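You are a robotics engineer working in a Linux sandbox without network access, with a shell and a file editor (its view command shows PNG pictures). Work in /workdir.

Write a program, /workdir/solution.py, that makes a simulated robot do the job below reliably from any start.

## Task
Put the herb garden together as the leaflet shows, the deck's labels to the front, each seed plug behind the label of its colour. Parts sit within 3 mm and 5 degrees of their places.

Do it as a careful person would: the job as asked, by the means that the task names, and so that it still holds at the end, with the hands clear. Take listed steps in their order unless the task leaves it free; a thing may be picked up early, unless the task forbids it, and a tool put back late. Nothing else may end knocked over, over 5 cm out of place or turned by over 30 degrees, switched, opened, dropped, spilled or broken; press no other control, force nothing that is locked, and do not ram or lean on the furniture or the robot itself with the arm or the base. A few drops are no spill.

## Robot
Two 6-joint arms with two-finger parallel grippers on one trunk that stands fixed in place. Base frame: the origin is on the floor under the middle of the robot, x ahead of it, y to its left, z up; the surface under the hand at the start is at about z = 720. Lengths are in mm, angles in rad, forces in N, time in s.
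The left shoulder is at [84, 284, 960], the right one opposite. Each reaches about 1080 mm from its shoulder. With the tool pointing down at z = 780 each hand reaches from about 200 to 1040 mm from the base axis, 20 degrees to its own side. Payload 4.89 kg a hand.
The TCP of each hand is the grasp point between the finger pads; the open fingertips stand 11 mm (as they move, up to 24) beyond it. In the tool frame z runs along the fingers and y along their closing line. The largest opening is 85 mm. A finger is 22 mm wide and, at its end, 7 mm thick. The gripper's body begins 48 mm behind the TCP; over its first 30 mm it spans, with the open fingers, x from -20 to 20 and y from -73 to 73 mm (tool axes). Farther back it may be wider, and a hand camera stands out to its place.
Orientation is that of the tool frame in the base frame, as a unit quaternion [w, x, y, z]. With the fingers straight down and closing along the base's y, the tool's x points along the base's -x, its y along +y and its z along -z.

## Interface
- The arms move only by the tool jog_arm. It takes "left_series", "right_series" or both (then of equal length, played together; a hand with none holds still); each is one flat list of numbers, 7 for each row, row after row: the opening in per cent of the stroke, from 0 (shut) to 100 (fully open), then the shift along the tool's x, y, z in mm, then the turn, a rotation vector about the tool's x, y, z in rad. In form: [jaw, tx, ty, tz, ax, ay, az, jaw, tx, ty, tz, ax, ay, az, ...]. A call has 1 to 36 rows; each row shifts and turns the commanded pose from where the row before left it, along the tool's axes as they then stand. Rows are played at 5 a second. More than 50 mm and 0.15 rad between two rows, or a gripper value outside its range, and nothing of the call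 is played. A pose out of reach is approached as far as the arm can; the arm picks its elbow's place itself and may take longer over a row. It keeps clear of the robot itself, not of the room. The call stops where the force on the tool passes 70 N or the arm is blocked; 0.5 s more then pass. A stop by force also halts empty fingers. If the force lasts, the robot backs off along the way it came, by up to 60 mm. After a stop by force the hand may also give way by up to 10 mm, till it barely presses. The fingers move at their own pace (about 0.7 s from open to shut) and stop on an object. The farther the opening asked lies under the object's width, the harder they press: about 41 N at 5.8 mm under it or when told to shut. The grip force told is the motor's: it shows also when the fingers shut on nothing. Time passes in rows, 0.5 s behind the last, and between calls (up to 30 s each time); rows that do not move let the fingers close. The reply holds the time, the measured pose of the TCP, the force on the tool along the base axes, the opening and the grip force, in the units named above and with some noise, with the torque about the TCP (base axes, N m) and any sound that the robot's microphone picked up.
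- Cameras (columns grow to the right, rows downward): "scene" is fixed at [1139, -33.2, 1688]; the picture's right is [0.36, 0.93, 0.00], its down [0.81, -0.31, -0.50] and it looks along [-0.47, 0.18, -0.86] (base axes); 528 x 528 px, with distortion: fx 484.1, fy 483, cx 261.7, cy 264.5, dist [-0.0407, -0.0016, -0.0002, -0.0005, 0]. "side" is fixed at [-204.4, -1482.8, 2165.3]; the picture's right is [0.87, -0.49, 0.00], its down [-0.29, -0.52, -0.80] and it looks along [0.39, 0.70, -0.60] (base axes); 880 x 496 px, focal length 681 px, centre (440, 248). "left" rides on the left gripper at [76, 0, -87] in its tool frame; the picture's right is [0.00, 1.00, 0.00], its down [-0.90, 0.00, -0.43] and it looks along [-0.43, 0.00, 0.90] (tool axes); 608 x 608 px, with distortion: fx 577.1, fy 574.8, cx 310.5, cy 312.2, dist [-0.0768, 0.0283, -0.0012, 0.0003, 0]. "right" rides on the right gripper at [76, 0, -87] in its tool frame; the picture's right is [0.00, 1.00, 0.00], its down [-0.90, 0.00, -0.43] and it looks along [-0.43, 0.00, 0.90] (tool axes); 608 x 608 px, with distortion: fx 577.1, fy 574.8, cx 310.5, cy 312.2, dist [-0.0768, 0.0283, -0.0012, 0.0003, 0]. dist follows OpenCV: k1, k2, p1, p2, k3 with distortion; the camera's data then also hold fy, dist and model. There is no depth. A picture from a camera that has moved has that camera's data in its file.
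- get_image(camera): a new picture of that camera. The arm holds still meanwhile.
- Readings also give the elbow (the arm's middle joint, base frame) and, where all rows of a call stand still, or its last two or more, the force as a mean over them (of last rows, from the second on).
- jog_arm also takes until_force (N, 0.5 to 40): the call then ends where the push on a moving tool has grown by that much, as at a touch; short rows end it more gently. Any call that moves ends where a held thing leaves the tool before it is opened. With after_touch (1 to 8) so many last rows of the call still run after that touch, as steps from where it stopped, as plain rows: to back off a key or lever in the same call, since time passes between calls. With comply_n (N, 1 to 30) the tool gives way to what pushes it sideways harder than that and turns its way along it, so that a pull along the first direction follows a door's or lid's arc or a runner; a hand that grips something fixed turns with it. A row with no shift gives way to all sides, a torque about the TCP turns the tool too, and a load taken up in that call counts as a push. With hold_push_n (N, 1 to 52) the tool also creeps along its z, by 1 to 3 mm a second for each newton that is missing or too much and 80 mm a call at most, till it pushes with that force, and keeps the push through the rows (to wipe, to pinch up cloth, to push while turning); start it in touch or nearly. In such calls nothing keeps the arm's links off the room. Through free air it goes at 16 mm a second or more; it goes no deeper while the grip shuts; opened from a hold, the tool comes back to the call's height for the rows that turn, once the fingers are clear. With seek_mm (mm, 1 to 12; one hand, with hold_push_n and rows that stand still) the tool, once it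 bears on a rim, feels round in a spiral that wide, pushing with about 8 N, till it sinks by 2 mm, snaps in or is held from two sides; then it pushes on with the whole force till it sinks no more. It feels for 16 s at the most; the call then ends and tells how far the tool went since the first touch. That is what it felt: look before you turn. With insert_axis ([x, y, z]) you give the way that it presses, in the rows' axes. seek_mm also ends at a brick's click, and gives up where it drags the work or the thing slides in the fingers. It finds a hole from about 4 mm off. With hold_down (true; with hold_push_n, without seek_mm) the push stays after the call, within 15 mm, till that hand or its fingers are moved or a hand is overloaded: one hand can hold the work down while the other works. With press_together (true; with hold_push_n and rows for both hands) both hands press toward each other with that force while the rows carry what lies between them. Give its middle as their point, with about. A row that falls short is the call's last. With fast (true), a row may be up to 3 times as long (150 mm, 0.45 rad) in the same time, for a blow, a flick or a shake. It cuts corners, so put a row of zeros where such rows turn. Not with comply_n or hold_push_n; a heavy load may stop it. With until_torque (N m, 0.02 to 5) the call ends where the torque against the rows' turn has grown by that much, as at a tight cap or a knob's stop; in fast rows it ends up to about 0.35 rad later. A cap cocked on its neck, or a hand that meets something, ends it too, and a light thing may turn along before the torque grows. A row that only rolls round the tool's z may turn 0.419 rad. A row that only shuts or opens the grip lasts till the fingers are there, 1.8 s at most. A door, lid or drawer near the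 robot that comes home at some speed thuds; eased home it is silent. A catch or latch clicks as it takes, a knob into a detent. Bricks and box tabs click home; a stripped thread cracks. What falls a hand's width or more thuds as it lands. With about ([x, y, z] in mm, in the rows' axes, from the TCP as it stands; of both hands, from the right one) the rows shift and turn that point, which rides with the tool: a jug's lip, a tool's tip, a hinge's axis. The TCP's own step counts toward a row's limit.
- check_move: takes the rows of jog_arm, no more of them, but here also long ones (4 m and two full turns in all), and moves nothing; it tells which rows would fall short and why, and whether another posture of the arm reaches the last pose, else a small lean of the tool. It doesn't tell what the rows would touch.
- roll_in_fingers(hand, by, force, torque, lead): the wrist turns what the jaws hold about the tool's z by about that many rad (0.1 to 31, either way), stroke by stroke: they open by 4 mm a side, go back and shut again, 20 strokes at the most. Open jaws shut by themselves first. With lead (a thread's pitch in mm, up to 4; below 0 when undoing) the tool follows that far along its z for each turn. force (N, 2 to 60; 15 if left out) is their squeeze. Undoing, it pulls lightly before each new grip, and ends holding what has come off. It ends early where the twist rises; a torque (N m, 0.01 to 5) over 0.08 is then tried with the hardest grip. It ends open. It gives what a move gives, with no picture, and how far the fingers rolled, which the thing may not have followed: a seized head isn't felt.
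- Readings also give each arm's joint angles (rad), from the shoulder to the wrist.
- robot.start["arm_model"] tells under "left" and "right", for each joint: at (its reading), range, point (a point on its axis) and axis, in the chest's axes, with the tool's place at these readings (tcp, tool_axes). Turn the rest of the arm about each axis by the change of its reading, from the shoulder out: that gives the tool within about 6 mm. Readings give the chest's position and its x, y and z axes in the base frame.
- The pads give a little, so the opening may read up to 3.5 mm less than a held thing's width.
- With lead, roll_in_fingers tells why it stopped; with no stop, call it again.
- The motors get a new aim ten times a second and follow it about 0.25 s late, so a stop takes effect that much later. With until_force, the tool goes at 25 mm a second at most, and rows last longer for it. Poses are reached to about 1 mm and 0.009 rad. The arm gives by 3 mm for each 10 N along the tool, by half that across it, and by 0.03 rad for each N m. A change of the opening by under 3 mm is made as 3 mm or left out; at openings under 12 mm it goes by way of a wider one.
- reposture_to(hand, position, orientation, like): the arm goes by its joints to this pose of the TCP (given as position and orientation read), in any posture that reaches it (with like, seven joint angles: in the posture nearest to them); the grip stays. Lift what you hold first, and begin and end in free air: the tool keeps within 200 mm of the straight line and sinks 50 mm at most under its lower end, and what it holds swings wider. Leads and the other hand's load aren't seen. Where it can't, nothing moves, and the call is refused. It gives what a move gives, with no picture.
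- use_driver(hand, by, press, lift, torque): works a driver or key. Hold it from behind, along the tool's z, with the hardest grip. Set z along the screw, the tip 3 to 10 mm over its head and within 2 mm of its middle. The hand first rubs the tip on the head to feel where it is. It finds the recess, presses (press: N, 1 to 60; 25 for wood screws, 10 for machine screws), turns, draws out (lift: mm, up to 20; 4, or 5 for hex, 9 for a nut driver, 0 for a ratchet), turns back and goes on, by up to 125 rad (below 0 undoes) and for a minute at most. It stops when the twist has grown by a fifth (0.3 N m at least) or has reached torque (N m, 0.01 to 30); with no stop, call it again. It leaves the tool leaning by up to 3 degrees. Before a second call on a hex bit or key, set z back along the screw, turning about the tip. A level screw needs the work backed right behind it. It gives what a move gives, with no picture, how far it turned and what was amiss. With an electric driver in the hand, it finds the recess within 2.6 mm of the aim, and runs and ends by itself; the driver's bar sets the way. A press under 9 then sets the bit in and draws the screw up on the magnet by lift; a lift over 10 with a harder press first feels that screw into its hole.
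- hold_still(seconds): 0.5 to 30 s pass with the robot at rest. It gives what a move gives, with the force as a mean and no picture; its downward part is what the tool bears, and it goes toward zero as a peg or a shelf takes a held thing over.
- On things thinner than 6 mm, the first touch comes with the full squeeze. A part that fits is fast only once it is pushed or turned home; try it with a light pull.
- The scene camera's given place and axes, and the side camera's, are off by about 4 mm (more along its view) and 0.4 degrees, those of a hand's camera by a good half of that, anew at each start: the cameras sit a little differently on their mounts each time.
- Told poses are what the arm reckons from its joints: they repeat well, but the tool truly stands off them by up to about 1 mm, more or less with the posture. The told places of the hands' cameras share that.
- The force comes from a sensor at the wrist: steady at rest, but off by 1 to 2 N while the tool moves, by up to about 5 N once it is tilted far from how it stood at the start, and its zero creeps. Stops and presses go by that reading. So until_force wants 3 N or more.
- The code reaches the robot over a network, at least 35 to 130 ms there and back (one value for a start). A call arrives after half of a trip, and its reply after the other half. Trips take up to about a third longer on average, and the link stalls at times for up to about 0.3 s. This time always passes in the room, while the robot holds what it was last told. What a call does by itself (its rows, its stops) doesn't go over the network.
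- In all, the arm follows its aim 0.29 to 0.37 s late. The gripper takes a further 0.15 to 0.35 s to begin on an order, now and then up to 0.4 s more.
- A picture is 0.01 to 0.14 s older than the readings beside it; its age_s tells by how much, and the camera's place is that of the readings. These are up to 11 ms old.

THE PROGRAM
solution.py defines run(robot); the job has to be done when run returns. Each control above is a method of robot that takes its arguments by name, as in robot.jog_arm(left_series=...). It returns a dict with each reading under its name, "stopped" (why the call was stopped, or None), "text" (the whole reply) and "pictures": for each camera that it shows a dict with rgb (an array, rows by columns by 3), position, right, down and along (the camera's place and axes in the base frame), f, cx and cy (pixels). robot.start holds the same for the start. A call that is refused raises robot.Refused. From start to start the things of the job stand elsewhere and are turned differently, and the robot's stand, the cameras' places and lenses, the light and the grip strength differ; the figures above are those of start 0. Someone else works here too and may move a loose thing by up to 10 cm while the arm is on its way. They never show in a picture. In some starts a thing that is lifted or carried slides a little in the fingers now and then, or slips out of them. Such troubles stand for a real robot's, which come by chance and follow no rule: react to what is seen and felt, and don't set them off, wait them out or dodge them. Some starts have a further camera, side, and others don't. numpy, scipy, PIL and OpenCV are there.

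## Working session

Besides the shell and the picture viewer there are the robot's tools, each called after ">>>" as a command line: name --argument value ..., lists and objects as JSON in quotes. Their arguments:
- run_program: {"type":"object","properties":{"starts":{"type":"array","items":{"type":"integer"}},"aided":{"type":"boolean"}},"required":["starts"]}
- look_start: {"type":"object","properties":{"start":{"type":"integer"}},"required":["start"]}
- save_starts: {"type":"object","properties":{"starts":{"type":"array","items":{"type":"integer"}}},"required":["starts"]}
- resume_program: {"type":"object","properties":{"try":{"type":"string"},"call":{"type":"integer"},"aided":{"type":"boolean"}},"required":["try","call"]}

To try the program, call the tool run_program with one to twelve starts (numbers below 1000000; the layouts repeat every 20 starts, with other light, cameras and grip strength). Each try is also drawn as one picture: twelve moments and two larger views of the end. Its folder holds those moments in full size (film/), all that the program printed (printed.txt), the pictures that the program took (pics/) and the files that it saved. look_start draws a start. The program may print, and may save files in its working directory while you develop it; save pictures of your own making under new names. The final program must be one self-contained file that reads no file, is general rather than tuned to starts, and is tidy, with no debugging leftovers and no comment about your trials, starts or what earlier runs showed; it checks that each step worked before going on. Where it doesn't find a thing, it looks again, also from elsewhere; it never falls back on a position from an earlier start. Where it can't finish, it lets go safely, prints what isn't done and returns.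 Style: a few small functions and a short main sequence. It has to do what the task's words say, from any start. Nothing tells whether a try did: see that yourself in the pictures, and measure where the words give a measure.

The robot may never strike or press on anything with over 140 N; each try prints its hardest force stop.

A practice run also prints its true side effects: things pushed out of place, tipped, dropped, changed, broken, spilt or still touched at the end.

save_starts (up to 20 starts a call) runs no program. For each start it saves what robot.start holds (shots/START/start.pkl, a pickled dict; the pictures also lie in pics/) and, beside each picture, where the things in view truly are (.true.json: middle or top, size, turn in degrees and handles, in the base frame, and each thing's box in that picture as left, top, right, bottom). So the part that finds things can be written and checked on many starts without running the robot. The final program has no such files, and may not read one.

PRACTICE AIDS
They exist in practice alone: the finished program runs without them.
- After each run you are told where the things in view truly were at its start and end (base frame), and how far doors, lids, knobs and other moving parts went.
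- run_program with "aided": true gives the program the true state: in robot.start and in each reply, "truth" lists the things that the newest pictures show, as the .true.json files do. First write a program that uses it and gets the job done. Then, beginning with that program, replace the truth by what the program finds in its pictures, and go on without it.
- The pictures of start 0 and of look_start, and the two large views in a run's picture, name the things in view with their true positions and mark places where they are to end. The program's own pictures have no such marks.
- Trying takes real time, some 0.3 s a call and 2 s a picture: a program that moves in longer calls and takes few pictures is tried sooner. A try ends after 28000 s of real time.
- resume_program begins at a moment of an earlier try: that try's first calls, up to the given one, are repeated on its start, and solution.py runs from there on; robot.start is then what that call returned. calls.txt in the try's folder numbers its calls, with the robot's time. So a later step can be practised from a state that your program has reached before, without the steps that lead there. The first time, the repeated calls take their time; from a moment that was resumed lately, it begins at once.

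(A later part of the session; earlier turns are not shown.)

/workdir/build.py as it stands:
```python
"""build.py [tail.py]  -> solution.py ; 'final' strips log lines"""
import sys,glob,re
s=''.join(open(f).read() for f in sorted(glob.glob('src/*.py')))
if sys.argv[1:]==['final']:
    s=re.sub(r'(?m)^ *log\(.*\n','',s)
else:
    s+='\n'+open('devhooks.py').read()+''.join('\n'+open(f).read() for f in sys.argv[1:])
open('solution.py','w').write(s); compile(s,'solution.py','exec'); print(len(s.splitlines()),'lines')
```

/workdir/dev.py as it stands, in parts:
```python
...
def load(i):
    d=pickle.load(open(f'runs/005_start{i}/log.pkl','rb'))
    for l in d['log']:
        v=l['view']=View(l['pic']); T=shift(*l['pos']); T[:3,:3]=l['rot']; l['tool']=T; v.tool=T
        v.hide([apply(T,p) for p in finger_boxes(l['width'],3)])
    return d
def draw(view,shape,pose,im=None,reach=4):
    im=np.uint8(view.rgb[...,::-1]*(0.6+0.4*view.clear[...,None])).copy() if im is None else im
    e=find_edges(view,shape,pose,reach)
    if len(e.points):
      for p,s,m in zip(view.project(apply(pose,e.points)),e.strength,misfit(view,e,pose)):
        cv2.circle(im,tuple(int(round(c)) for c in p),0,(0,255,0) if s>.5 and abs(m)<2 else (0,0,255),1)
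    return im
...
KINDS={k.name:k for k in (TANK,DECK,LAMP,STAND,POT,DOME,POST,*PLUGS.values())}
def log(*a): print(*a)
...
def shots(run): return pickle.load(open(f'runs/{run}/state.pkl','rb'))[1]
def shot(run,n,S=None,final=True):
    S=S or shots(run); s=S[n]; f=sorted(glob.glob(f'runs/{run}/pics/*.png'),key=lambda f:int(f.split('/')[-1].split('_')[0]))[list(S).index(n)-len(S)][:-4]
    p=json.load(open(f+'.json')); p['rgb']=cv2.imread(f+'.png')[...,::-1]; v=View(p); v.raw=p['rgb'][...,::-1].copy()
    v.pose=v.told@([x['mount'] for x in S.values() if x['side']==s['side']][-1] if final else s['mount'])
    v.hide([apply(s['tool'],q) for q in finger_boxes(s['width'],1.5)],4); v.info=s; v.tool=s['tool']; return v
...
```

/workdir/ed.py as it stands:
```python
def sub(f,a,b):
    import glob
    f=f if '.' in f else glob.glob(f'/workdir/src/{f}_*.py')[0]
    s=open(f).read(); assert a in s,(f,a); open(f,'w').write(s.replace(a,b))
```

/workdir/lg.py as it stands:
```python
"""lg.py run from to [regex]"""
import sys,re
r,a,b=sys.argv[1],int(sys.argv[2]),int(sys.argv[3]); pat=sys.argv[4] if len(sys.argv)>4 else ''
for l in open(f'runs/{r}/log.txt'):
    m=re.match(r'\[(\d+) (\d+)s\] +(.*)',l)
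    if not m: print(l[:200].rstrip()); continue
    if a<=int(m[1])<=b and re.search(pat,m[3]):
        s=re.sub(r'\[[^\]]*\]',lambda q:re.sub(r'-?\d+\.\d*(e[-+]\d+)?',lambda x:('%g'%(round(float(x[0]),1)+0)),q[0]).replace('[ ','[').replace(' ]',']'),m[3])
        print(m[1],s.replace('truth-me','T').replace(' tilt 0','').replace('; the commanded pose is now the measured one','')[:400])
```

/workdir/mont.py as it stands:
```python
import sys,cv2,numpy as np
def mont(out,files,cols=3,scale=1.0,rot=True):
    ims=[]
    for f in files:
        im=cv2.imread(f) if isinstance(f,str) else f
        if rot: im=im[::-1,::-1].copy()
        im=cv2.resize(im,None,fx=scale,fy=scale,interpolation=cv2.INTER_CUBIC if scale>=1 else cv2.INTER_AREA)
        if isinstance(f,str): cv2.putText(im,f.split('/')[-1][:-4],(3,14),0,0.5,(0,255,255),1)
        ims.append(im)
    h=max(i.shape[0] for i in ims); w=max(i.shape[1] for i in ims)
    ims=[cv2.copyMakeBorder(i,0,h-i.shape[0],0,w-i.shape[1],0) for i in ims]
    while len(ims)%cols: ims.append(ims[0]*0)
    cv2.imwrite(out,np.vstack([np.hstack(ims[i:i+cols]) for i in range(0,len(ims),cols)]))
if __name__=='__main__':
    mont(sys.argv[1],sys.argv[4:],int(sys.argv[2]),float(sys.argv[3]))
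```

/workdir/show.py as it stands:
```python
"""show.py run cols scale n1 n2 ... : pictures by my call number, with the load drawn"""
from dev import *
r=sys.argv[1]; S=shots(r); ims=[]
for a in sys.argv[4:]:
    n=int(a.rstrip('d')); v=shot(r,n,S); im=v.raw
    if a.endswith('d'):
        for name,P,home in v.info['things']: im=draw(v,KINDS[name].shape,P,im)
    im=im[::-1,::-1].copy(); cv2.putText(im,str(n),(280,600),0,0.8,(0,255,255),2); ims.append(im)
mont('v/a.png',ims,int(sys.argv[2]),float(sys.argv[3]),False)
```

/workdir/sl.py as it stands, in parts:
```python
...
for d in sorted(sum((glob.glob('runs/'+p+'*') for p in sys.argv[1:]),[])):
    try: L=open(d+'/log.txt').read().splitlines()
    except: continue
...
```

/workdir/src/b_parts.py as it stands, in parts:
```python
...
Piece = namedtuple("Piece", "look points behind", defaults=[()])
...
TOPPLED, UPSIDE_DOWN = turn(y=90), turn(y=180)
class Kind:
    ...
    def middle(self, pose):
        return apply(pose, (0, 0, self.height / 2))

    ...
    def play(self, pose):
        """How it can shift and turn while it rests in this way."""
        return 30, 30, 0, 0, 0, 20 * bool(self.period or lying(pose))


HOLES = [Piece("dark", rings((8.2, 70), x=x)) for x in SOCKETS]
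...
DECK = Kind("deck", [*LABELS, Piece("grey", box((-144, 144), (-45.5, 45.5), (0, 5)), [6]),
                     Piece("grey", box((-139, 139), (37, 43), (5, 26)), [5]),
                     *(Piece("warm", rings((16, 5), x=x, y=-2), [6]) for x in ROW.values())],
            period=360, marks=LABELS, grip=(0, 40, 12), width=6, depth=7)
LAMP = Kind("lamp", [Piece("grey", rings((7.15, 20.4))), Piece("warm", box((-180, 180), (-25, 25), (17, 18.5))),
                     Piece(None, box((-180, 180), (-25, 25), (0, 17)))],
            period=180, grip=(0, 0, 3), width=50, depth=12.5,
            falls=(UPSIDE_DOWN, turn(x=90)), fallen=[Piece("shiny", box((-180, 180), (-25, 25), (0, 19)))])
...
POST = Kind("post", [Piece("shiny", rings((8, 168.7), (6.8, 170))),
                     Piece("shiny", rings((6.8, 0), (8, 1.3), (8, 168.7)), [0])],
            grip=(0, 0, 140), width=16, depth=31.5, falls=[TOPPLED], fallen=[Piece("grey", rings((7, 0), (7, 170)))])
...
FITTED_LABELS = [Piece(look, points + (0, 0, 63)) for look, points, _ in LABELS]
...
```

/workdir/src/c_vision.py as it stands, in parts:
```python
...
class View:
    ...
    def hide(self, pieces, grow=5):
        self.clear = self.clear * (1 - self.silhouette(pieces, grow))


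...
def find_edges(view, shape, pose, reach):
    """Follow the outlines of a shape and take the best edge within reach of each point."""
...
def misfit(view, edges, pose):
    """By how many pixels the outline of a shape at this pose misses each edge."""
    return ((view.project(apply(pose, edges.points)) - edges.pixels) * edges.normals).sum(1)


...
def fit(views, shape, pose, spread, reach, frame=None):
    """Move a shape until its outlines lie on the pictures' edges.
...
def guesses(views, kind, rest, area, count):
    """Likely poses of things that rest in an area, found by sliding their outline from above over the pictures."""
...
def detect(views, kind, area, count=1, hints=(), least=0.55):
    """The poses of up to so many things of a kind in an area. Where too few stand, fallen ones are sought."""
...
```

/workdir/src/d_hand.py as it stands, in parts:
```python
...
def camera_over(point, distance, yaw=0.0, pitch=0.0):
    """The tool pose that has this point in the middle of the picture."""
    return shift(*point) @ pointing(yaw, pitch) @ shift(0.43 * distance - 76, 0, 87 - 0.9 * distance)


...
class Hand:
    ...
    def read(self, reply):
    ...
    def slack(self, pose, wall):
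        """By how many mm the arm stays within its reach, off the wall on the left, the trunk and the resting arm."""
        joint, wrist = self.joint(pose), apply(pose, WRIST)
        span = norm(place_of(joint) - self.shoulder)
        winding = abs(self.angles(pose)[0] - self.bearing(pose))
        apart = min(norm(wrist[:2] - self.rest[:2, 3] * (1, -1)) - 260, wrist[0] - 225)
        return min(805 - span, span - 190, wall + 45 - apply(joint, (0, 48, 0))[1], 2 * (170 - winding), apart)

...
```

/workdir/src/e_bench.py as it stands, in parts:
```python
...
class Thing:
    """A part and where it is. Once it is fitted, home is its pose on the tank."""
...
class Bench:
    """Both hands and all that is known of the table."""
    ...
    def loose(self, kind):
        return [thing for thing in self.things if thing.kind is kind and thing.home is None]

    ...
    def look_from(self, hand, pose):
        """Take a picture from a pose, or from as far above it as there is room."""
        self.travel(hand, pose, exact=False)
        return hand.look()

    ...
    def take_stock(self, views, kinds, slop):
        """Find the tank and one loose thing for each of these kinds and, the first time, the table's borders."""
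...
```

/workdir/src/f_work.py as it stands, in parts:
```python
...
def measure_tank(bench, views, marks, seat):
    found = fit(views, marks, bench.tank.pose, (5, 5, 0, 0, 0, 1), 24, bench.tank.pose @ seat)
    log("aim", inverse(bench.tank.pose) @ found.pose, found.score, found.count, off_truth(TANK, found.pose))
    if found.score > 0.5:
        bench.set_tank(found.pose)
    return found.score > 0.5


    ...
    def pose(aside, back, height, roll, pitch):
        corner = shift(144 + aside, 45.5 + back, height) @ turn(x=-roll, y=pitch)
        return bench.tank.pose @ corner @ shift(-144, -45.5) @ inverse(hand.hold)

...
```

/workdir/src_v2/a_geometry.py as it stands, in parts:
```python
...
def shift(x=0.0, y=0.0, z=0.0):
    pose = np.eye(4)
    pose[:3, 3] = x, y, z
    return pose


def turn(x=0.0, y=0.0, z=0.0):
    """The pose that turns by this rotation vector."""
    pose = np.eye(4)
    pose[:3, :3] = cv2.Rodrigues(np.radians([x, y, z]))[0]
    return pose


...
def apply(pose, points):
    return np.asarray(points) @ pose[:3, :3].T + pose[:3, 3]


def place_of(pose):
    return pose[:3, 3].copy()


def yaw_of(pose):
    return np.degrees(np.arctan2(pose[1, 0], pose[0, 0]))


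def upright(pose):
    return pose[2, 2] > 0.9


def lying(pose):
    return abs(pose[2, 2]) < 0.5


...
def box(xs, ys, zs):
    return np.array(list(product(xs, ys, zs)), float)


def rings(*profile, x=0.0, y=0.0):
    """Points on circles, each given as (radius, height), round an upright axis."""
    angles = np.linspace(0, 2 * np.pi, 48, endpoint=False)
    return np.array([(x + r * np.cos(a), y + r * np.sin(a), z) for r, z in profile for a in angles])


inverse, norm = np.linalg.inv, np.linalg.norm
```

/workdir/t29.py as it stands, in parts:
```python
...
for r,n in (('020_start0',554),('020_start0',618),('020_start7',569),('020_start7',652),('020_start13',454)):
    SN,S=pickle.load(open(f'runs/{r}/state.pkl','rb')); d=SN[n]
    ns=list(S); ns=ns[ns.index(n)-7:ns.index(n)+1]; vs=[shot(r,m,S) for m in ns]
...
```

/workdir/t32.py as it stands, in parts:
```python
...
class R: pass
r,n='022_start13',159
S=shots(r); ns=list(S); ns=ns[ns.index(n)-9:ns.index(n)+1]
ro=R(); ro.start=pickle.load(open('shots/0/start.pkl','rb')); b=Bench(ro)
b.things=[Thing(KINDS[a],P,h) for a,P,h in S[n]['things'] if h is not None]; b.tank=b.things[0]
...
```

View /workdir/v/a.png

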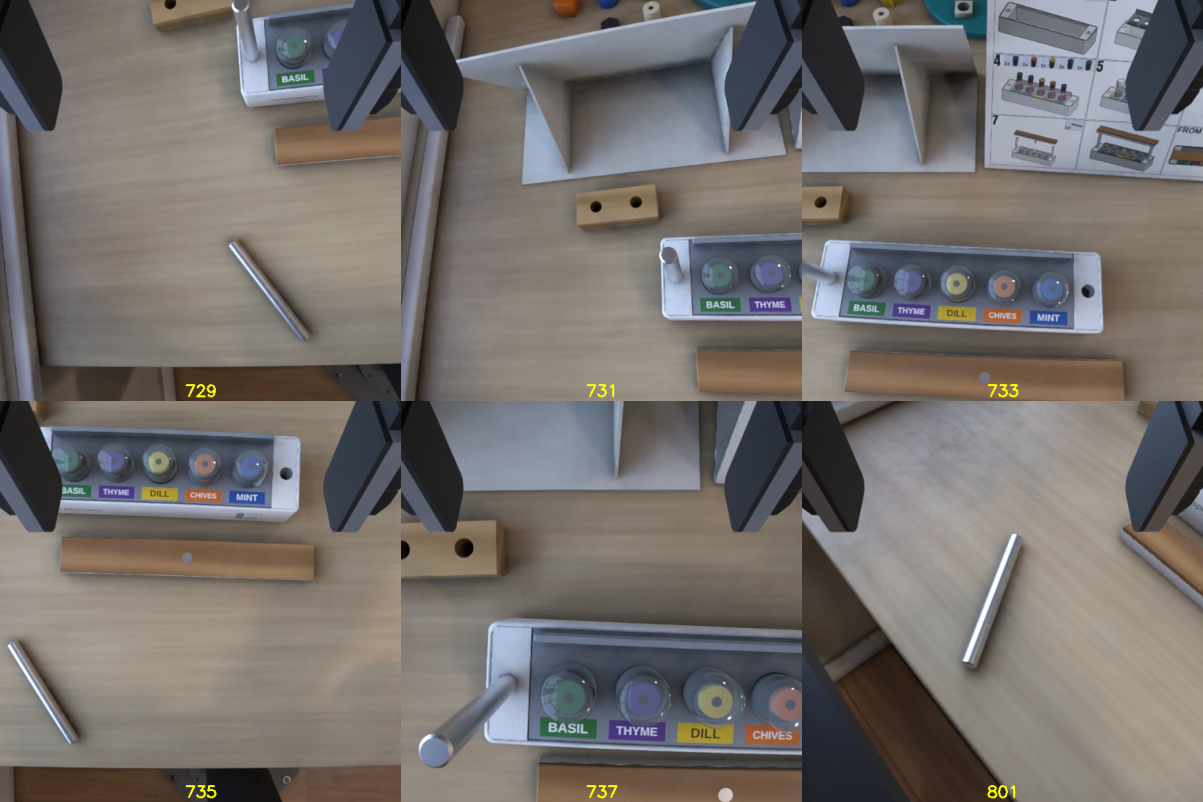

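```bash
cd /workdir && sed -n '/^def shots/,$p' dev.py; cat > t33.py <<'E'
# lying posts / fallen things: score under different shapes at examine views
from dev import *
import re
cases=[]
for d in sorted(glob.glob('runs/026*')):
    r=d[5:]; S=shots(r); ns=list(S)
    for l in open(d+'/log.txt'):
        m=re.match(r'\[(\d+) \d+s\] EXAMINE post (\d)',l)
        if m:
            n=int(m[1]); i=ns.index(n); vs=[shot(r,k,S) for k in ns[i-int(m[2])+1:i+1]]
            Ps=[P for k,P,h in S[n]['things'] if k=='post' and h is None and lying(P)]
            if Ps: cases.append((r,n,vs,Ps[0]))
sh={'grey7':[Piece("grey", rings((7, 0), (7, 170)))],'grey8':[Piece("grey", rings((8, 0), (8, 170)))],'grey6':[Piece("grey", rings((6, 0), (6, 170)))],'shiny8':[Piece("shiny", rings((8, 0), (8, 170)))],'dark8':[Piece("dark", rings((8, 0), (8, 170)))]}
print(*sh)
for r,n,vs,P in cases:
    for v in vs: v.slop=3
    P=fit(vs,sh['grey7'],P,POST.play(P),24).pose
    print(r,n,POST.middle(P).round(),*['%.2f/%.1f'%(f.score,norm(POST.middle(f.pose)-POST.middle(P))) for s in sh.values() for f in [fit(vs,s,P,POST.play(P),24)]])
E
python3 t33.py; cat > t34.py <<'E'
from dev import *
import re
for d in sorted(glob.glob('runs/026*'))[:8]:
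    r=d[5:]; S=shots(r); L=open(d+'/log.txt').read(); m=re.search(r'\[(\d+) \d+s\] SNAP lamp',L)
    if not m: continue
    n=int(m[1]); v=shot(r,n,S); P=[P for k,P,h in S[n]['things'] if k=='lamp'][0]; P=P@turn(z=180*(yaw_of(P)>0))
    o=[]
    for shp,sp in ((LAMP.marks,(2,2,2,1,1,.5)),(LAMP.marks,(2,2,2,.1,.1,.5)),(LAMP.marks[1:],(2,2,2,.1,.1,.5))):
        f=fit([v],shp,P,sp,8); e=inverse(P)@f.pose; o+=[place_of(e).round(1),np.degrees(cv2.Rodrigues(e[:3,:3])[0].ravel()[:2]).round(1),round(f.score,2)]
    t=[P for k,P,h in S[n]['things'] if k=='tank'][0]
    f=fit([v],FITTED_LABELS,t,(5,5,0,0,0,1),24)
    print(r[4:],*o,'| labels',place_of(inverse(t)@f.pose).round(1),round(f.score,2))
E
python3 t34.py
```

```text
def shots(run): return pickle.load(open(f'runs/{run}/state.pkl','rb'))[1]
def shot(run,n,S=None,final=True):
    S=S or shots(run); s=S[n]; f=sorted(glob.glob(f'runs/{run}/pics/*.png'),key=lambda f:int(f.split('/')[-1].split('_')[0]))[list(S).index(n)-len(S)][:-4]
    p=json.load(open(f+'.json')); p['rgb']=cv2.imread(f+'.png')[...,::-1]; v=View(p); v.raw=p['rgb'][...,::-1].copy()
    v.pose=v.told@([x['mount'] for x in S.values() if x['side']==s['side']][-1] if final else s['mount'])
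    v.hide([apply(s['tool'],q) for q in finger_boxes(s['width'],1.5)],4); v.info=s; v.tool=s['tool']; return v
def plane(v,P,rx,ry,res,grid=5,gain=1.3):
    X,Y=np.meshgrid(np.arange(rx[0],rx[1],res),np.arange(ry[1],ry[0],-res))
    m=np.float32(v.project(apply(P,np.stack([X,Y,0*X],-1)))); im=cv2.remap(v.raw,m[...,0],m[...,1],cv2.INTER_CUBIC)
    im=(255*(im/255.)**(1/gain)).astype(np.uint8); ov=im.copy()
    xs=range(int(np.ceil(rx[0]/grid))*grid,int(rx[1]),grid); ys=range(int(np.ceil(ry[0]/grid))*grid,int(ry[1]),grid)
    for x in xs: u=int(round((x-rx[0])/res)); cv2.line(ov,(u,0),(u,9999),(0,255,255),1)
    for y in ys: u=int(round((ry[1]-y)/res)); cv2.line(ov,(0,u),(9999,u),(0,255,255),1)
    im=cv2.addWeighted(im,0.8,ov,0.2,0)
    for x in xs: cv2.putText(im,str(x),(int((x-rx[0])/res)+1,10),0,0.35,(0,0,255),1)
    for y in ys: cv2.putText(im,str(y),(1,int((ry[1]-y)/res)-1),0,0.35,(0,0,255),1)
    return im
grey7 grey8 grey6 shiny8 dark8
026_start120 695 [ 441. -100.  728.] 1.00/0.0 0.99/0.4 0.79/0.2 0.61/0.9 0.28/18.0
026_start120 748 [ 398. -121.  728.] 1.00/0.0 0.97/0.3 1.00/0.1 0.62/0.9 0.27/6.3
026_start140 610 [428. -83. 728.] 1.00/0.0 0.90/0.6 1.00/0.3 0.65/1.4 0.53/8.9
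026_start140 665 [ 396. -135.  728.] 0.85/0.0 0.71/0.2 0.98/0.2 0.72/1.9 0.56/8.0
026_start141 688 [490. 489. 728.] 0.84/1.0 0.81/0.6 0.49/2.5 0.75/1.0 0.21/22.5
026_start141 769 [345. 334. 728.] 0.69/0.7 0.80/1.4 0.55/0.4 0.82/1.7 0.43/8.0
026_start141 801 [345. 334. 728.] 0.58/0.1 0.84/0.5 0.62/0.1 0.80/0.9 0.43/7.2
026_start141 857 [840. 478. 728.] 0.48/0.1 0.48/1.1 0.48/1.1 0.50/2.0 0.46/18.4
026_start142 681 [434. 217. 728.] 0.95/0.0 0.78/0.3 0.82/0.6 0.90/0.2 0.53/15.6
026_start142 757 [428. 219. 728.] 0.95/0.0 0.78/0.4 0.83/0.5 0.90/0.7 0.51/17.5
026_start147 707 [503. 352. 728.] 0.96/0.0 0.96/0.2 0.59/0.5 0.96/0.4 0.49/6.8
026_start147 757 [304. 312. 728.] 0.99/0.0 0.99/0.2 0.56/1.8 0.96/0.7 0.87/8.7
start120 [-0.5  0.9 -0.4] [ 1.  -0.3] 0.98 [-0.3  0.4 -0.2] [ 0. -0.] 0.98 [-0.1  0.4 -0.2] [ 0. -0.] 0.97 | labels [-0.4 -0.1  0. ] 1.0
start125 [-0.   0.6 -0.1] [ 1.  -0.2] 0.97 [0.2 0.1 0.2] [ 0. -0.] 0.97 [0.4 0.1 0.1] [0. 0.] 0.96 | labels [0.8 0.6 0. ] 1.0
start129 [-1.   2.  -1.7] [ 1.4 -0.1] 0.94 [-1.   1.4 -1.4] [ 0. -0.] 0.93 [-0.8  1.4 -1.5] [ 0. -0.] 0.88 | labels [-1.2  1.4  0. ] 1.0
start130 [-0.4  0.9 -0.6] [ 0.9 -0.2] 0.97 [-0.2  0.5 -0.4] [ 0. -0.] 0.96 [-0.   0.5 -0.4] [ 0. -0.] 0.95 | labels [0.5 0.1 0. ] 1.0
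start132 [ 0.4  0.3 -0.9] [ 0.9 -0.3] 1.0 [ 0.6 -0.2 -0.7] [ 0. -0.] 1.0 [ 0.9 -0.3 -0.4] [0. 0.] 1.0 | labels [0. 0. 0.] 0.0
start134 [-0.3  0.6 -0.8] [ 0.9 -0.4] 0.97 [-0.1  0.2 -0.5] [ 0. -0.] 0.97 [ 0.2  0.2 -0.6] [ 0. -0.] 0.95 | labels [0.7 0.6 0. ] 1.0
start135 [-0.3  1.2 -0.8] [ 1.4 -0.3] 1.0 [-0.1  0.5 -0.2] [ 0.1 -0. ] 1.0 [ 0.2  0.5 -0.4] [0.1 0. ] 1.0 | labels [0.5 0.9 0. ] 1.0
start139 [-0.2  0.8 -0.4] [ 1.3 -0.3] 0.98 [-0.   0.3 -0.1] [ 0. -0.] 0.98 [ 0.2  0.3 -0.2] [0. 0.] 0.96 | labels [-0.5  0.4  0. ] 1.0
```

View /workdir/v/b.png

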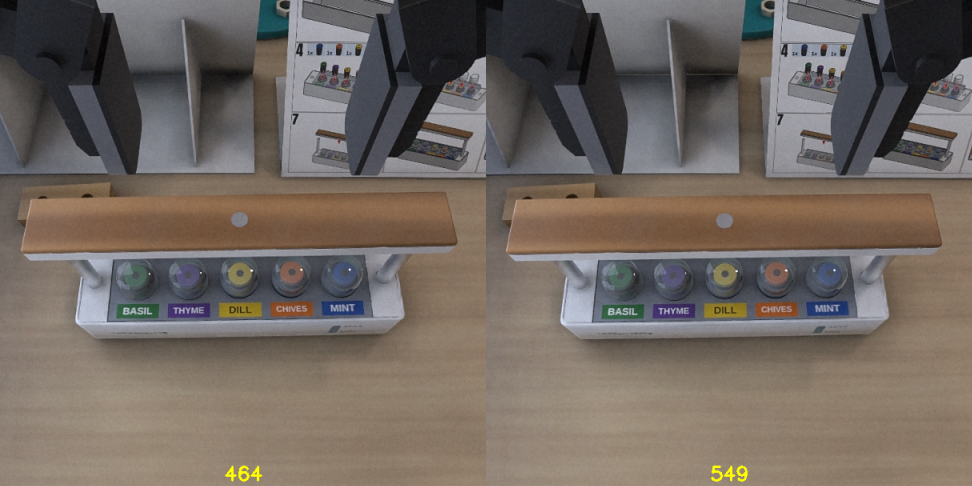

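```bash
cd /workdir && python3 - <<'E'
s=open('t33.py').read()
a=s.index('sh={'); b=s.index('print(*sh)')
s=s[:a]+'''LOOKS.update(a=(-5,-5,0),b=(-4,-4,-1),c=(-5,-5,-2),d=(-4,-4,-.5))
sh={f'{l}{r}':[Piece(l, rings((r, 0), (r, 170)))] for l,r in (('grey',7),('grey',7.5),('a',7.5),('d',7.5),('b',7.5),('b',8),('c',7.8))}
'''+s[b:]
open('t33.py','w').write(s)
E
python3 t33.py; python3 show.py 026_start147 3 0.66 858 860 856
```

```text
grey7 grey7.5 a7.5 d7.5 b7.5 b8 c7.8
026_start120 695 [ 441. -100.  728.] 1.00/0.0 1.00/0.2 1.00/0.2 1.00/0.2 0.73/0.4 0.94/0.6 0.80/5.7
026_start120 748 [ 398. -121.  728.] 1.00/0.0 0.99/0.2 0.99/0.2 1.00/0.1 0.74/0.4 0.96/0.4 0.68/5.1
026_start140 610 [428. -83. 728.] 1.00/0.0 0.99/0.2 0.99/0.2 0.99/0.1 0.99/0.3 0.99/0.2 0.78/6.7
026_start140 665 [ 396. -135.  728.] 0.85/0.0 0.76/0.1 0.78/0.1 0.78/0.3 0.81/0.3 0.69/0.5 0.75/0.4
026_start141 688 [490. 489. 728.] 0.84/1.0 0.96/0.9 0.97/1.0 0.95/1.0 0.38/2.0 0.68/0.2 0.42/3.7
026_start141 769 [345. 334. 728.] 0.69/0.7 0.92/1.7 0.94/1.7 0.65/0.6 0.59/1.3 0.59/0.2 0.64/1.7
026_start141 801 [345. 334. 728.] 0.58/0.1 0.89/0.9 0.91/0.9 0.62/0.5 0.53/0.5 0.61/0.6 0.58/3.0
026_start141 857 [840. 478. 728.] 0.48/0.1 0.48/0.5 0.49/0.6 0.49/0.3 0.48/0.3 0.49/0.6 0.47/2.9
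026_start142 681 [434. 217. 728.] 0.95/0.0 0.85/0.2 0.85/0.2 0.88/0.2 0.90/0.2 0.75/0.3 0.82/0.3
026_start142 757 [428. 219. 728.] 0.95/0.0 0.93/0.2 0.93/0.2 0.92/0.3 0.91/0.3 0.76/0.6 0.83/0.4
026_start147 707 [503. 352. 728.] 0.96/0.0 0.96/0.1 0.96/0.1 0.96/0.2 0.77/0.2 0.93/0.3 0.67/1.6
026_start147 757 [304. 312. 728.] 0.99/0.0 1.00/0.1 1.00/0.1 0.75/0.9 0.53/1.3 0.60/0.6 0.54/3.3
```

View /workdir/v/a.png

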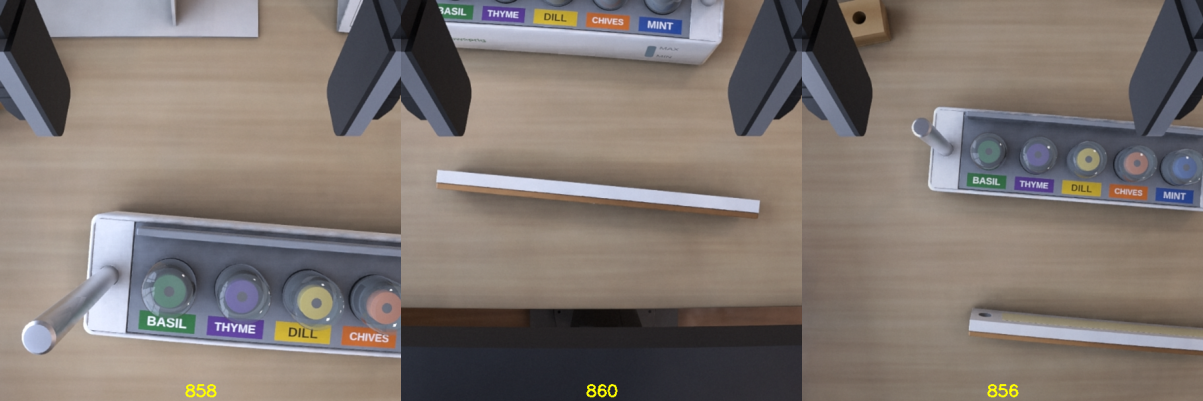

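```bash
cd /workdir && python3 - <<'E'
from ed import sub
sub('b','''            period=180, grip=(0, 0, 3), width=50, depth=12.5,
            falls=(UPSIDE_DOWN, turn(x=90)), fallen=[Piece("shiny", box((-180, 180), (-25, 25), (0, 19)))])''',
'''            period=180, grip=(0, 0, 3), width=50, depth=12.5, falls=(UPSIDE_DOWN, turn(x=90)),
            fallen=[Piece("grey", box((-180, 180), (-25, 25), (0, 12.5)), [1]),
                    Piece("warm", box((-180, 180), (-25, 25), (12.5, 18.5)), [0])])''')
sub('b','''            grip=(0, 0, 140), width=16, depth=31.5, falls=[TOPPLED], fallen=[Piece("grey", rings((7, 0), (7, 170)))])''',
'''            grip=(0, 0, 140), width=16, depth=31.5,
            falls=[TOPPLED], fallen=[Piece("grey", rings((7.5, 0), (7.5, 170)))])''')
sub('f','''    stations = [camera_over(spot, 240 + kind.size + kind.height, *angles) for angles in ((-50, 5), (0, -25), (50, 5))]
    hand.jaw = 85
    views = [bench.look_from(hand, pose) for pose in stations if hand.slack(pose, bench.wall) > 0]
''','''    stations = [camera_over(spot, 240 + kind.size + kind.height, yaw, pitch)
                for yaw, pitch in ((-50, 5), (0, -25), (50, 5), (50, -30), (-50, -30), (0, -40), (0, 25))]
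    stations = [pose for pose in stations if hand.slack(pose, bench.wall) > 0]
    hand.jaw = 85
    views = [bench.look_from(hand, pose) for pose in stations[:3]]
''')
sub('f','measure_tank(bench, [view], HOLES, seat)','measure_tank(bench, [view], HOLES if kind is DECK else FITTED_LABELS, seat)')
E
cat > t35.py <<'E'
from dev import *
import dev,re
class R: pass
for r,n in (('022_start13',159),('025_start133',529),('025_start133',588),('025_start133',662),('026_start147',832),('026_start147',858),('026_start141',737),('026_start141',827)):
    S=shots(r); ns=list(S); ns=ns[ns.index(n)-9:ns.index(n)+1]
    ro=R(); ro.start=pickle.load(open('shots/0/start.pkl','rb')); b=Bench(ro); sn=pickle.load(open(f'runs/{r}/state.pkl','rb'))[0][n]
    b.things=[Thing(KINDS[a],P,h) for a,P,h in S[n]['things'] if h is not None]; b.tank=b.things[0]; b.ready=True
    b.near,b.back,b.edge,b.wall=(sn[k] for k in ('near','back','edge','wall'))
    K=POST if '141' in r else LAMP
    dev.log=lambda *a: print(*a[1:],end=' ') if a[0]=='detect' and a[1]==K.name else None
    t0=time.time(); b.take_stock([shot(r,m,S) for m in ns],[LAMP]+[POST]*(K is POST),3)
    print(r,n,[(K.middle(L.pose).round(),L.pose[:3,2].round(1)) for L in b.loose(K)],'%.0fs'%(time.time()-t0))
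dev.log=lambda *a: print(*a[1:],end=' ')
for r,ns in (('025_start133',(531,533,535)),('025_start133',(548,550,552)),('026_start147',(860,)),('025_start133',(590,)),('025_start133',(615,617))):
    S=shots(r); vs=[shot(r,m,S) for m in ns]; P=[P for k,P,h in S[ns[-1]]['things'] if k=='lamp'][0]
    for v in vs: v.slop=3; v.hide([apply(Q,p.points) for k,Q,h in S[ns[-1]]['things'] if k!='lamp' for p in KINDS[k].shape],3)
    print(r,ns,[(LAMP.middle(p).round(),p[:3,2].round(1)) for p in detect(vs,LAMP,LAMP.middle(P)[:2,None]+np.array([-290,290]),hints=[P])])
E
python3 t35.py
```

```text
lamp [] [] 022_start13 159 [] 7s
lamp [] [] 025_start133 529 [] 5s
lamp [] [] 025_start133 588 [] 5s
lamp [0.72 0.68] [0. 0.] 025_start133 662 [(array([375., 671., 745.]), array([-0., -1.,  0.]))] 6s
lamp [0.57] [0.] 026_start147 832 [(array([384., 674., 745.]), array([ 0., -1.,  0.]))] 6s
lamp [0.99 0.62] [0. 0.] 026_start147 858 [(array([322.,  19., 745.]), array([-1. ,  0.1,  0. ]))] 6s
post [0.62] [0.] 026_start141 737 [(array([346., 335., 728.]), array([0.9, 0.5, 0. ]))] 6s
post [0.81] [0.] 026_start141 827 [(array([346., 334., 728.]), array([0.9, 0.5, 0. ]))] 5s
lamp [0.88] [-1.] 025_start133 (531, 533, 535) [(array([376., 107., 730.]), array([-0.,  0., -1.]))]
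lamp [0.91] [0.] 025_start133 (548, 550, 552) [(array([409., 109., 900.]), array([ 1., -0.,  0.]))]
lamp [] [] 026_start147 (860,) []
lamp [] [] 025_start133 (590,) []
lamp [] [] 025_start133 (615, 617) []
```

```bash
cd /workdir && python3 - <<'E'
from ed import sub
sub('b','''Piece("warm", box((-180, 180), (-25, 25), (12.5, 18.5)), [0])])''','''Piece(None, box((-180, 180), (-25, 25), (12.5, 18.5)))])''')
sub('c','''            apart = all(norm(kind.middle(found.pose) - kind.middle(other.pose)) > 24 for other in best)
            if found.score > least and found.count > 15 + 1.1 * kind.size and apart:
''','''            middle = kind.middle(found.pose)
            apart = all(norm(middle - kind.middle(other.pose)) > 24 for other in best)
            inside = all(low < at < high for at, (low, high) in zip(middle, area))
            if found.score > least and found.count > 15 + 1.1 * kind.size and apart and inside:
''')
E
cat >> t35.py <<'E'
r='026_start147'; S=shots(r)
for ns in ((860,),(860,856),(860,856,847),(839,841,843,845,850,852,854,856)):
    vs=[shot(r,m,S) for m in ns if m in S]; P=[P for k,P,h in S[860]['things'] if k=='lamp'][0]
    for v in vs: v.slop=3
    print(ns,[(f.score.round(2),f.count,f.pose[0,2].round()) for Q in (P,P@shift(z=18)@turn(y=180)) for f in [fit(vs,LAMP.fallen,Q,LAMP.play(Q),24)]])
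E
python3 t35.py
```

```text
lamp [0.94 0.7 ] [0. 0.] 022_start13 159 [(array([423., 120., 745.]), array([1. , 0.1, 0. ]))] 5s
lamp [0.92 0.87 0.83] [0. 0. 0.] 025_start133 529 [(array([388., 109., 745.]), array([-1., -0.,  0.]))] 4s
lamp [0.6] [0.] 025_start133 588 [(array([270., 129., 745.]), array([-0.3, -1. ,  0. ]))] 6s
lamp [0.57] [0.] 025_start133 662 [(array([273., 113., 745.]), array([0.4, 0.9, 0. ]))] 6s
lamp [1.   0.93] [0. 0.] 026_start147 832 [(array([328.,  19., 745.]), array([ 1. , -0.1,  0. ]))] 6s
lamp [1.   0.93 0.77] [0. 0. 0.] 026_start147 858 [(array([329.,  19., 745.]), array([ 1. , -0.1,  0. ]))] 6s
post [0.62] [0.] 026_start141 737 [(array([346., 335., 728.]), array([0.9, 0.5, 0. ]))] 6s
post [0.81] [0.] 026_start141 827 [(array([346., 334., 728.]), array([0.9, 0.5, 0. ]))] 6s
lamp [1.] [-1.] 025_start133 (531, 533, 535) [(array([376., 107., 730.]), array([-0.,  0., -1.]))]
lamp [1.] [0.] 025_start133 (548, 550, 552) [(array([409., 109., 900.]), array([ 1., -0.,  0.]))]
lamp [] [] 026_start147 (860,) []
lamp [] [] 025_start133 (590,) []
lamp [0.87 0.71 0.65] [0. 0. 0.] 025_start133 (615, 617) [(array([ 743., -176.,  745.]), array([1. , 0.1, 0. ]))]
(860,) [(np.float64(1.0), 124, np.float64(1.0)), (np.float64(0.99), 110, np.float64(-1.0))]
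(860, 856) [(np.float64(1.0), 212, np.float64(1.0)), (np.float64(0.99), 211, np.float64(-1.0))]
(860, 856, 847) [(np.float64(1.0), 212, np.float64(1.0)), (np.float64(0.99), 211, np.float64(-1.0))]
(839, 841, 843, 845, 850, 852, 854, 856) [(np.float64(1.0), 240, np.float64(1.0)), (np.float64(1.0), 271, np.float64(-1.0))]
```

```bash
cd /workdir && python3 - <<'E'
from ed import sub
sub('b','''Piece(None, box((-180, 180), (-25, 25), (12.5, 18.5)))])''','''Piece("warm", box((-180, 180), (-25, 25), (12.5, 18.5)), [0])])''')
sub('c','''    shape = kind.marks if upright(rest) else kind.fallen
''','''    shape = kind.marks if upright(rest) else kind.fallen[:1] if kind.long else kind.fallen
''')
E
python3 t35.py | sed 's/np.float64//g; s/array//g'
```

```text
lamp [] [] 022_start13 159 [] 7s
lamp [] [] 025_start133 529 [] 5s
lamp [] [] 025_start133 588 [] 6s
lamp [] [] 025_start133 662 [] 6s
lamp [0.66] [0.] 026_start147 832 [(([321.,  20., 745.]), ([-1. ,  0.1,  0. ]))] 6s
lamp [0.99 0.64] [ 0. -1.] 026_start147 858 [(([322.,  19., 745.]), ([-1. ,  0.1,  0. ]))] 6s
post [0.62] [0.] 026_start141 737 [(([346., 335., 728.]), ([0.9, 0.5, 0. ]))] 5s
post [0.81] [0.] 026_start141 827 [(([346., 334., 728.]), ([0.9, 0.5, 0. ]))] 5s
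lamp [0.88] [-1.] 025_start133 (531, 533, 535) [(([376., 107., 730.]), ([-0.,  0., -1.]))]
lamp [0.91] [0.] 025_start133 (548, 550, 552) [(([409., 109., 900.]), ([ 1., -0.,  0.]))]
lamp [0.68] [0.] 026_start147 (860,) [(([322.,  20., 745.]), ([-1. ,  0.1,  0. ]))]
lamp [] [] 025_start133 (590,) []
lamp [] [] 025_start133 (615, 617) []
(860,) [((0.51), 232, (1.0)), ((0.52), 233, (-1.0))]
(860, 856) [((0.5), 418, (1.0)), ((0.75), 421, (-1.0))]
(860, 856, 847) [((0.5), 418, (1.0)), ((0.75), 421, (-1.0))]
(839, 841, 843, 845, 850, 852, 854, 856) [((0.49), 504, (1.0)), ((0.99), 506, (-1.0))]
```

```bash
cd /workdir && cat > t36.py <<'E'
from dev import *
ims=[]
for r,n,m in (('025_start133',529,535),('026_start147',858,860)):
    S=shots(r); ns=list(S); ns=ns[ns.index(n)-9:ns.index(m)+1]
    P=[P for k,P,h in S[m]['things'] if k=='lamp'][0]
    if '147' in r: P=P@shift(z=18)@turn(y=180)
    vs=[shot(r,k,S) for k in ns]
    for v in vs: v.slop=3
    f=fit(vs,LAMP.fallen,P,LAMP.play(P),24); print(r,f.score,f.count,place_of(f.pose-P))
    for k,v in zip(ns,vs):
        e=find_edges(v,LAMP.fallen,f.pose,5)
        if len(e.points)>60:
            ms=misfit(v,e,f.pose); print(k,[(int((e.piece==i).sum()),e.strength[e.piece==i].mean().round(2).item(),np.median(ms[e.piece==i]).round(1).item()) for i in set(e.piece)]); ims.append(draw(v,LAMP.fallen,f.pose,v.raw.copy()))
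    print([(LAMP.middle(g).round()) for g in guesses(vs[:10],LAMP,LAMP.rests[1],((250,750),(-500,650)),4)])
mont('v/a.png',ims[-6:],3,0.7,True)
E
python3 t36.py
```

```text
025_start133 0.8170107143449659 319 [ 2.37 -0.32  0.  ]
531 [(122, 1.0, -0.2), (2, 0.09000000357627869, 2.5)]
535 [(121, 1.0, 0.1), (1, 0.0, 4.5)]
[array([373., 113., 730.]), array([377.,  36., 730.]), array([368., 231., 730.]), array([573., 109., 730.])]
026_start147 0.8262027494912542 740 [0.91 0.02 0.  ]
839 [(34, 1.0, -1.5), (37, 1.0, -0.8)]
845 [(136, 1.0, -1.7), (108, 0.9900000095367432, -0.8)]
856 [(101, 1.0, -0.6), (88, 0.9800000190734863, -2.3)]
860 [(110, 1.0, -0.5), (122, 0.9800000190734863, -4.0)]
[array([327.,  27., 730.]), array([573.,  50., 730.]), array([545.,  82., 730.]), array([318., -46., 730.])]
```

```bash
cd /workdir && python3 - <<'E'
from ed import sub
sub('b','''            fallen=[Piece("grey", box((-180, 180), (-25, 25), (0, 12.5)), [1]),
                    Piece("warm", box((-180, 180), (-25, 25), (12.5, 18.5)), [0])])''','''            fallen=[Piece("grey", box((-180, 180), (-25, 25), (0, 13)), [2]),
                    Piece("warm", box((-180, 180), (-25, 25), (13, 20)), [0]),
                    Piece(None, box((-170, 170), (-16, 16), (13, 20)))])''')
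E
python3 t35.py | sed 's/np.float64//g; s/array//g'; python3 lg.py 026_start140 270 345 'PICK|TROUBLE|ASIDE|DROP'; grep -E '^(283|343) ' runs/026_start140/calls_full.txt | cut -c1-150;  python3 lg.py 026_start120 340 365 'PICK|TROUBLE|ASIDE|DROP'; grep -E '^(364) ' runs/026_start120/calls_full.txt | cut -c1-150
```

```text
lamp [0.86 0.64] [-1. -1.] 022_start13 159 [(([435., 123., 730.]), ([-0.,  0., -1.]))] 7s
lamp [0.94 0.6  0.57] [-1. -1. -1.] 025_start133 529 [(([373., 108., 730.]), ([-0.,  0., -1.]))] 4s
lamp [] [] 025_start133 588 [] 6s
lamp [] [] 025_start133 662 [] 7s
lamp [0.9] [0.] 026_start147 832 [(([322.,  20., 745.]), ([-1. ,  0.1,  0. ]))] 6s
lamp [0.99] [0.] 026_start147 858 [(([323.,  19., 745.]), ([-1. ,  0.1,  0. ]))] 7s
post [0.62] [0.] 026_start141 737 [(([346., 335., 728.]), ([0.9, 0.5, 0. ]))] 5s
post [0.81] [0.] 026_start141 827 [(([346., 334., 728.]), ([0.9, 0.5, 0. ]))] 5s
lamp [0.93] [-1.] 025_start133 (531, 533, 535) [(([375., 107., 730.]), ([-0.,  0., -1.]))]
lamp [0.95] [0.] 025_start133 (548, 550, 552) [(([409., 109., 900.]), ([ 1., -0.,  0.]))]
lamp [0.99] [0.] 026_start147 (860,) [(([322.,  20., 745.]), ([-1. ,  0.1,  0. ]))]
lamp [] [] 025_start133 (590,) []
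lamp [] [] 025_start133 (615, 617) []
(860,) [((0.5), 242, (1.0)), ((0.99), 241, (-1.0))]
(860, 856) [((0.49), 444, (1.0)), ((0.99), 441, (-1.0))]
(860, 856, 847) [((0.49), 444, (1.0)), ((0.99), 441, (-1.0))]
(839, 841, 843, 845, 850, 852, 854, 856) [((0.5), 541, (1.0)), ((0.99), 540, (-1.0))]
275 PICK yellow plug left [558.4 -110.9 720] [0 0 1] 0.08 [0 0 0]
283 TROUBLE the left hand did not get to its goal (it fell short)
294 PICK yellow plug left [557.7 -111.3 720] [0 0 1] 0.08 [0 0 0]
314 PICK orange plug left [550.2 -5.5 720] [0 0 1] 0.08 [0 0 0]
335 PICK blue plug right [792.2 -110.4 720] [0 0 1] 0.08 [0 0 0]
343 TROUBLE the right hand did not get to its goal (it fell short)
283 jog_arm {'left_series': 13} None | clock: 526.1 ; position: [593.2, -87.7, 825.7] ; wrist_force: [5.1, -1.1, 1.1] ; torque: [0.05, 0.44, -0.05] ; 
343 jog_arm {'right_series': 20} None | clock: 633.3 ; position: [793.5, -101.0, 1017.6] ; wrist_force: [-0.4, 0.4, 0.9] ; torque: [-0.04, -0.1, 0.04]
356 PICK blue plug right [789.9 -108.7 720] [0 0 1] 0.08 [0 0 0]
364 TROUBLE the right hand did not get to its goal (it fell short)
364 jog_arm {'right_series': 20} None | clock: 654.9 ; position: [790.0, -99.5, 1017.6] ; wrist_force: [0.2, 0.0, -0.1] ; torque: [-0.04, 0.05, -0.03]
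```

```bash
cd /workdir && python3 - <<'E'
from ed import sub
sub('f','if failures > 1 or not bench.ready','if failures or not bench.ready')
sub('a','''Lengths are in mm, angles in degrees, and a pose is a 4 x 4 matrix in the base frame.
''','''The hand cameras find each part by fitting its outline to the edges in their pictures. One part after the other is
picked, measured again in the fingers, lowered into its seat until it bears, and then checked by touch or by sight.
After any trouble the hands let go and the table is looked over again.

Lengths are in mm, angles in degrees, and a pose is a 4 x 4 matrix in the base frame.
''')
E
cp -r src src_v3; python3 build.py final; awk 'length>120{print FILENAME": "FNR": "length}' solution.py; grep -nE 'log\(|truth|pickle|open\(|snap|resume' solution.py | grep -v np.log; python3 -m pyflakes solution.py 2>&1 | head; python3 - <<'E'
import ast,re
s=open('solution.py').read(); t=ast.parse(s)
names={n.name for n in ast.walk(t) if isinstance(n,(ast.FunctionDef,ast.ClassDef))}|{n.id for n in ast.walk(t) if isinstance(n,ast.Name) and isinstance(n.ctx,ast.Store)}|{n.attr for n in ast.walk(t) if isinstance(n,ast.Attribute) and isinstance(n.ctx,ast.Store)}|{a.arg for n in ast.walk(t) if isinstance(n,ast.arguments) for a in n.args}
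used={n.id for n in ast.walk(t) if isinstance(n,ast.Name) and isinstance(n.ctx,ast.Load)}|{n.attr for n in ast.walk(t) if isinstance(n,ast.Attribute) and isinstance(n.ctx,ast.Load)}
print(names-used)
for f in ast.walk(t):
    if isinstance(f,ast.FunctionDef):
        st={n.id for n in ast.walk(f) if isinstance(n,ast.Name) and isinstance(n.ctx,ast.Store)}|{a.arg for a in f.args.args}
        ld={n.id for n in ast.walk(f) if isinstance(n,ast.Name) and isinstance(n.ctx,ast.Load)}
        if st-ld-{'_','self'}: print(f.name,st-ld)
        if f.end_lineno-f.lineno>25: print('long',f.name,f.end_lineno-f.lineno)
E
```

```text
1179 lines
python3.13: No module named pyflakes
{'run', 'torque', '_', '__init__', 'force'}
long find_edges 29
long guesses 28
long make_room 28
```

```bash
cd /workdir && python3 - <<'E'
from ed import sub
sub('d','''        self.force = np.array(reply[self.side + "_wrist_force"])
        self.torque = np.array(reply[self.side + "_torque"])
''','')
sub('f',', hand.force, hand.torque)',')')
E
python3 build.py final; cp solution.py final_1.py; cat runs/026_start139/printed.txt | cut -c1-200; ls runs/026_start139 runs/026_start139/film | head -30
```

```text
1177 lines
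The herb garden is put together.
runs/026_start139:
calls.txt
calls_full.txt
film
film.png
log.txt
pics
printed.txt
solution.py
state.pkl

runs/026_start139/film:
00_0s.png
01_37s.png
02_62s.png
03_104s.png
04_151s.png
05_190s.png
06_267s.png
07_333s.png
08_462s.png
09_636s.png
10_706s.png
11_817s.png
```

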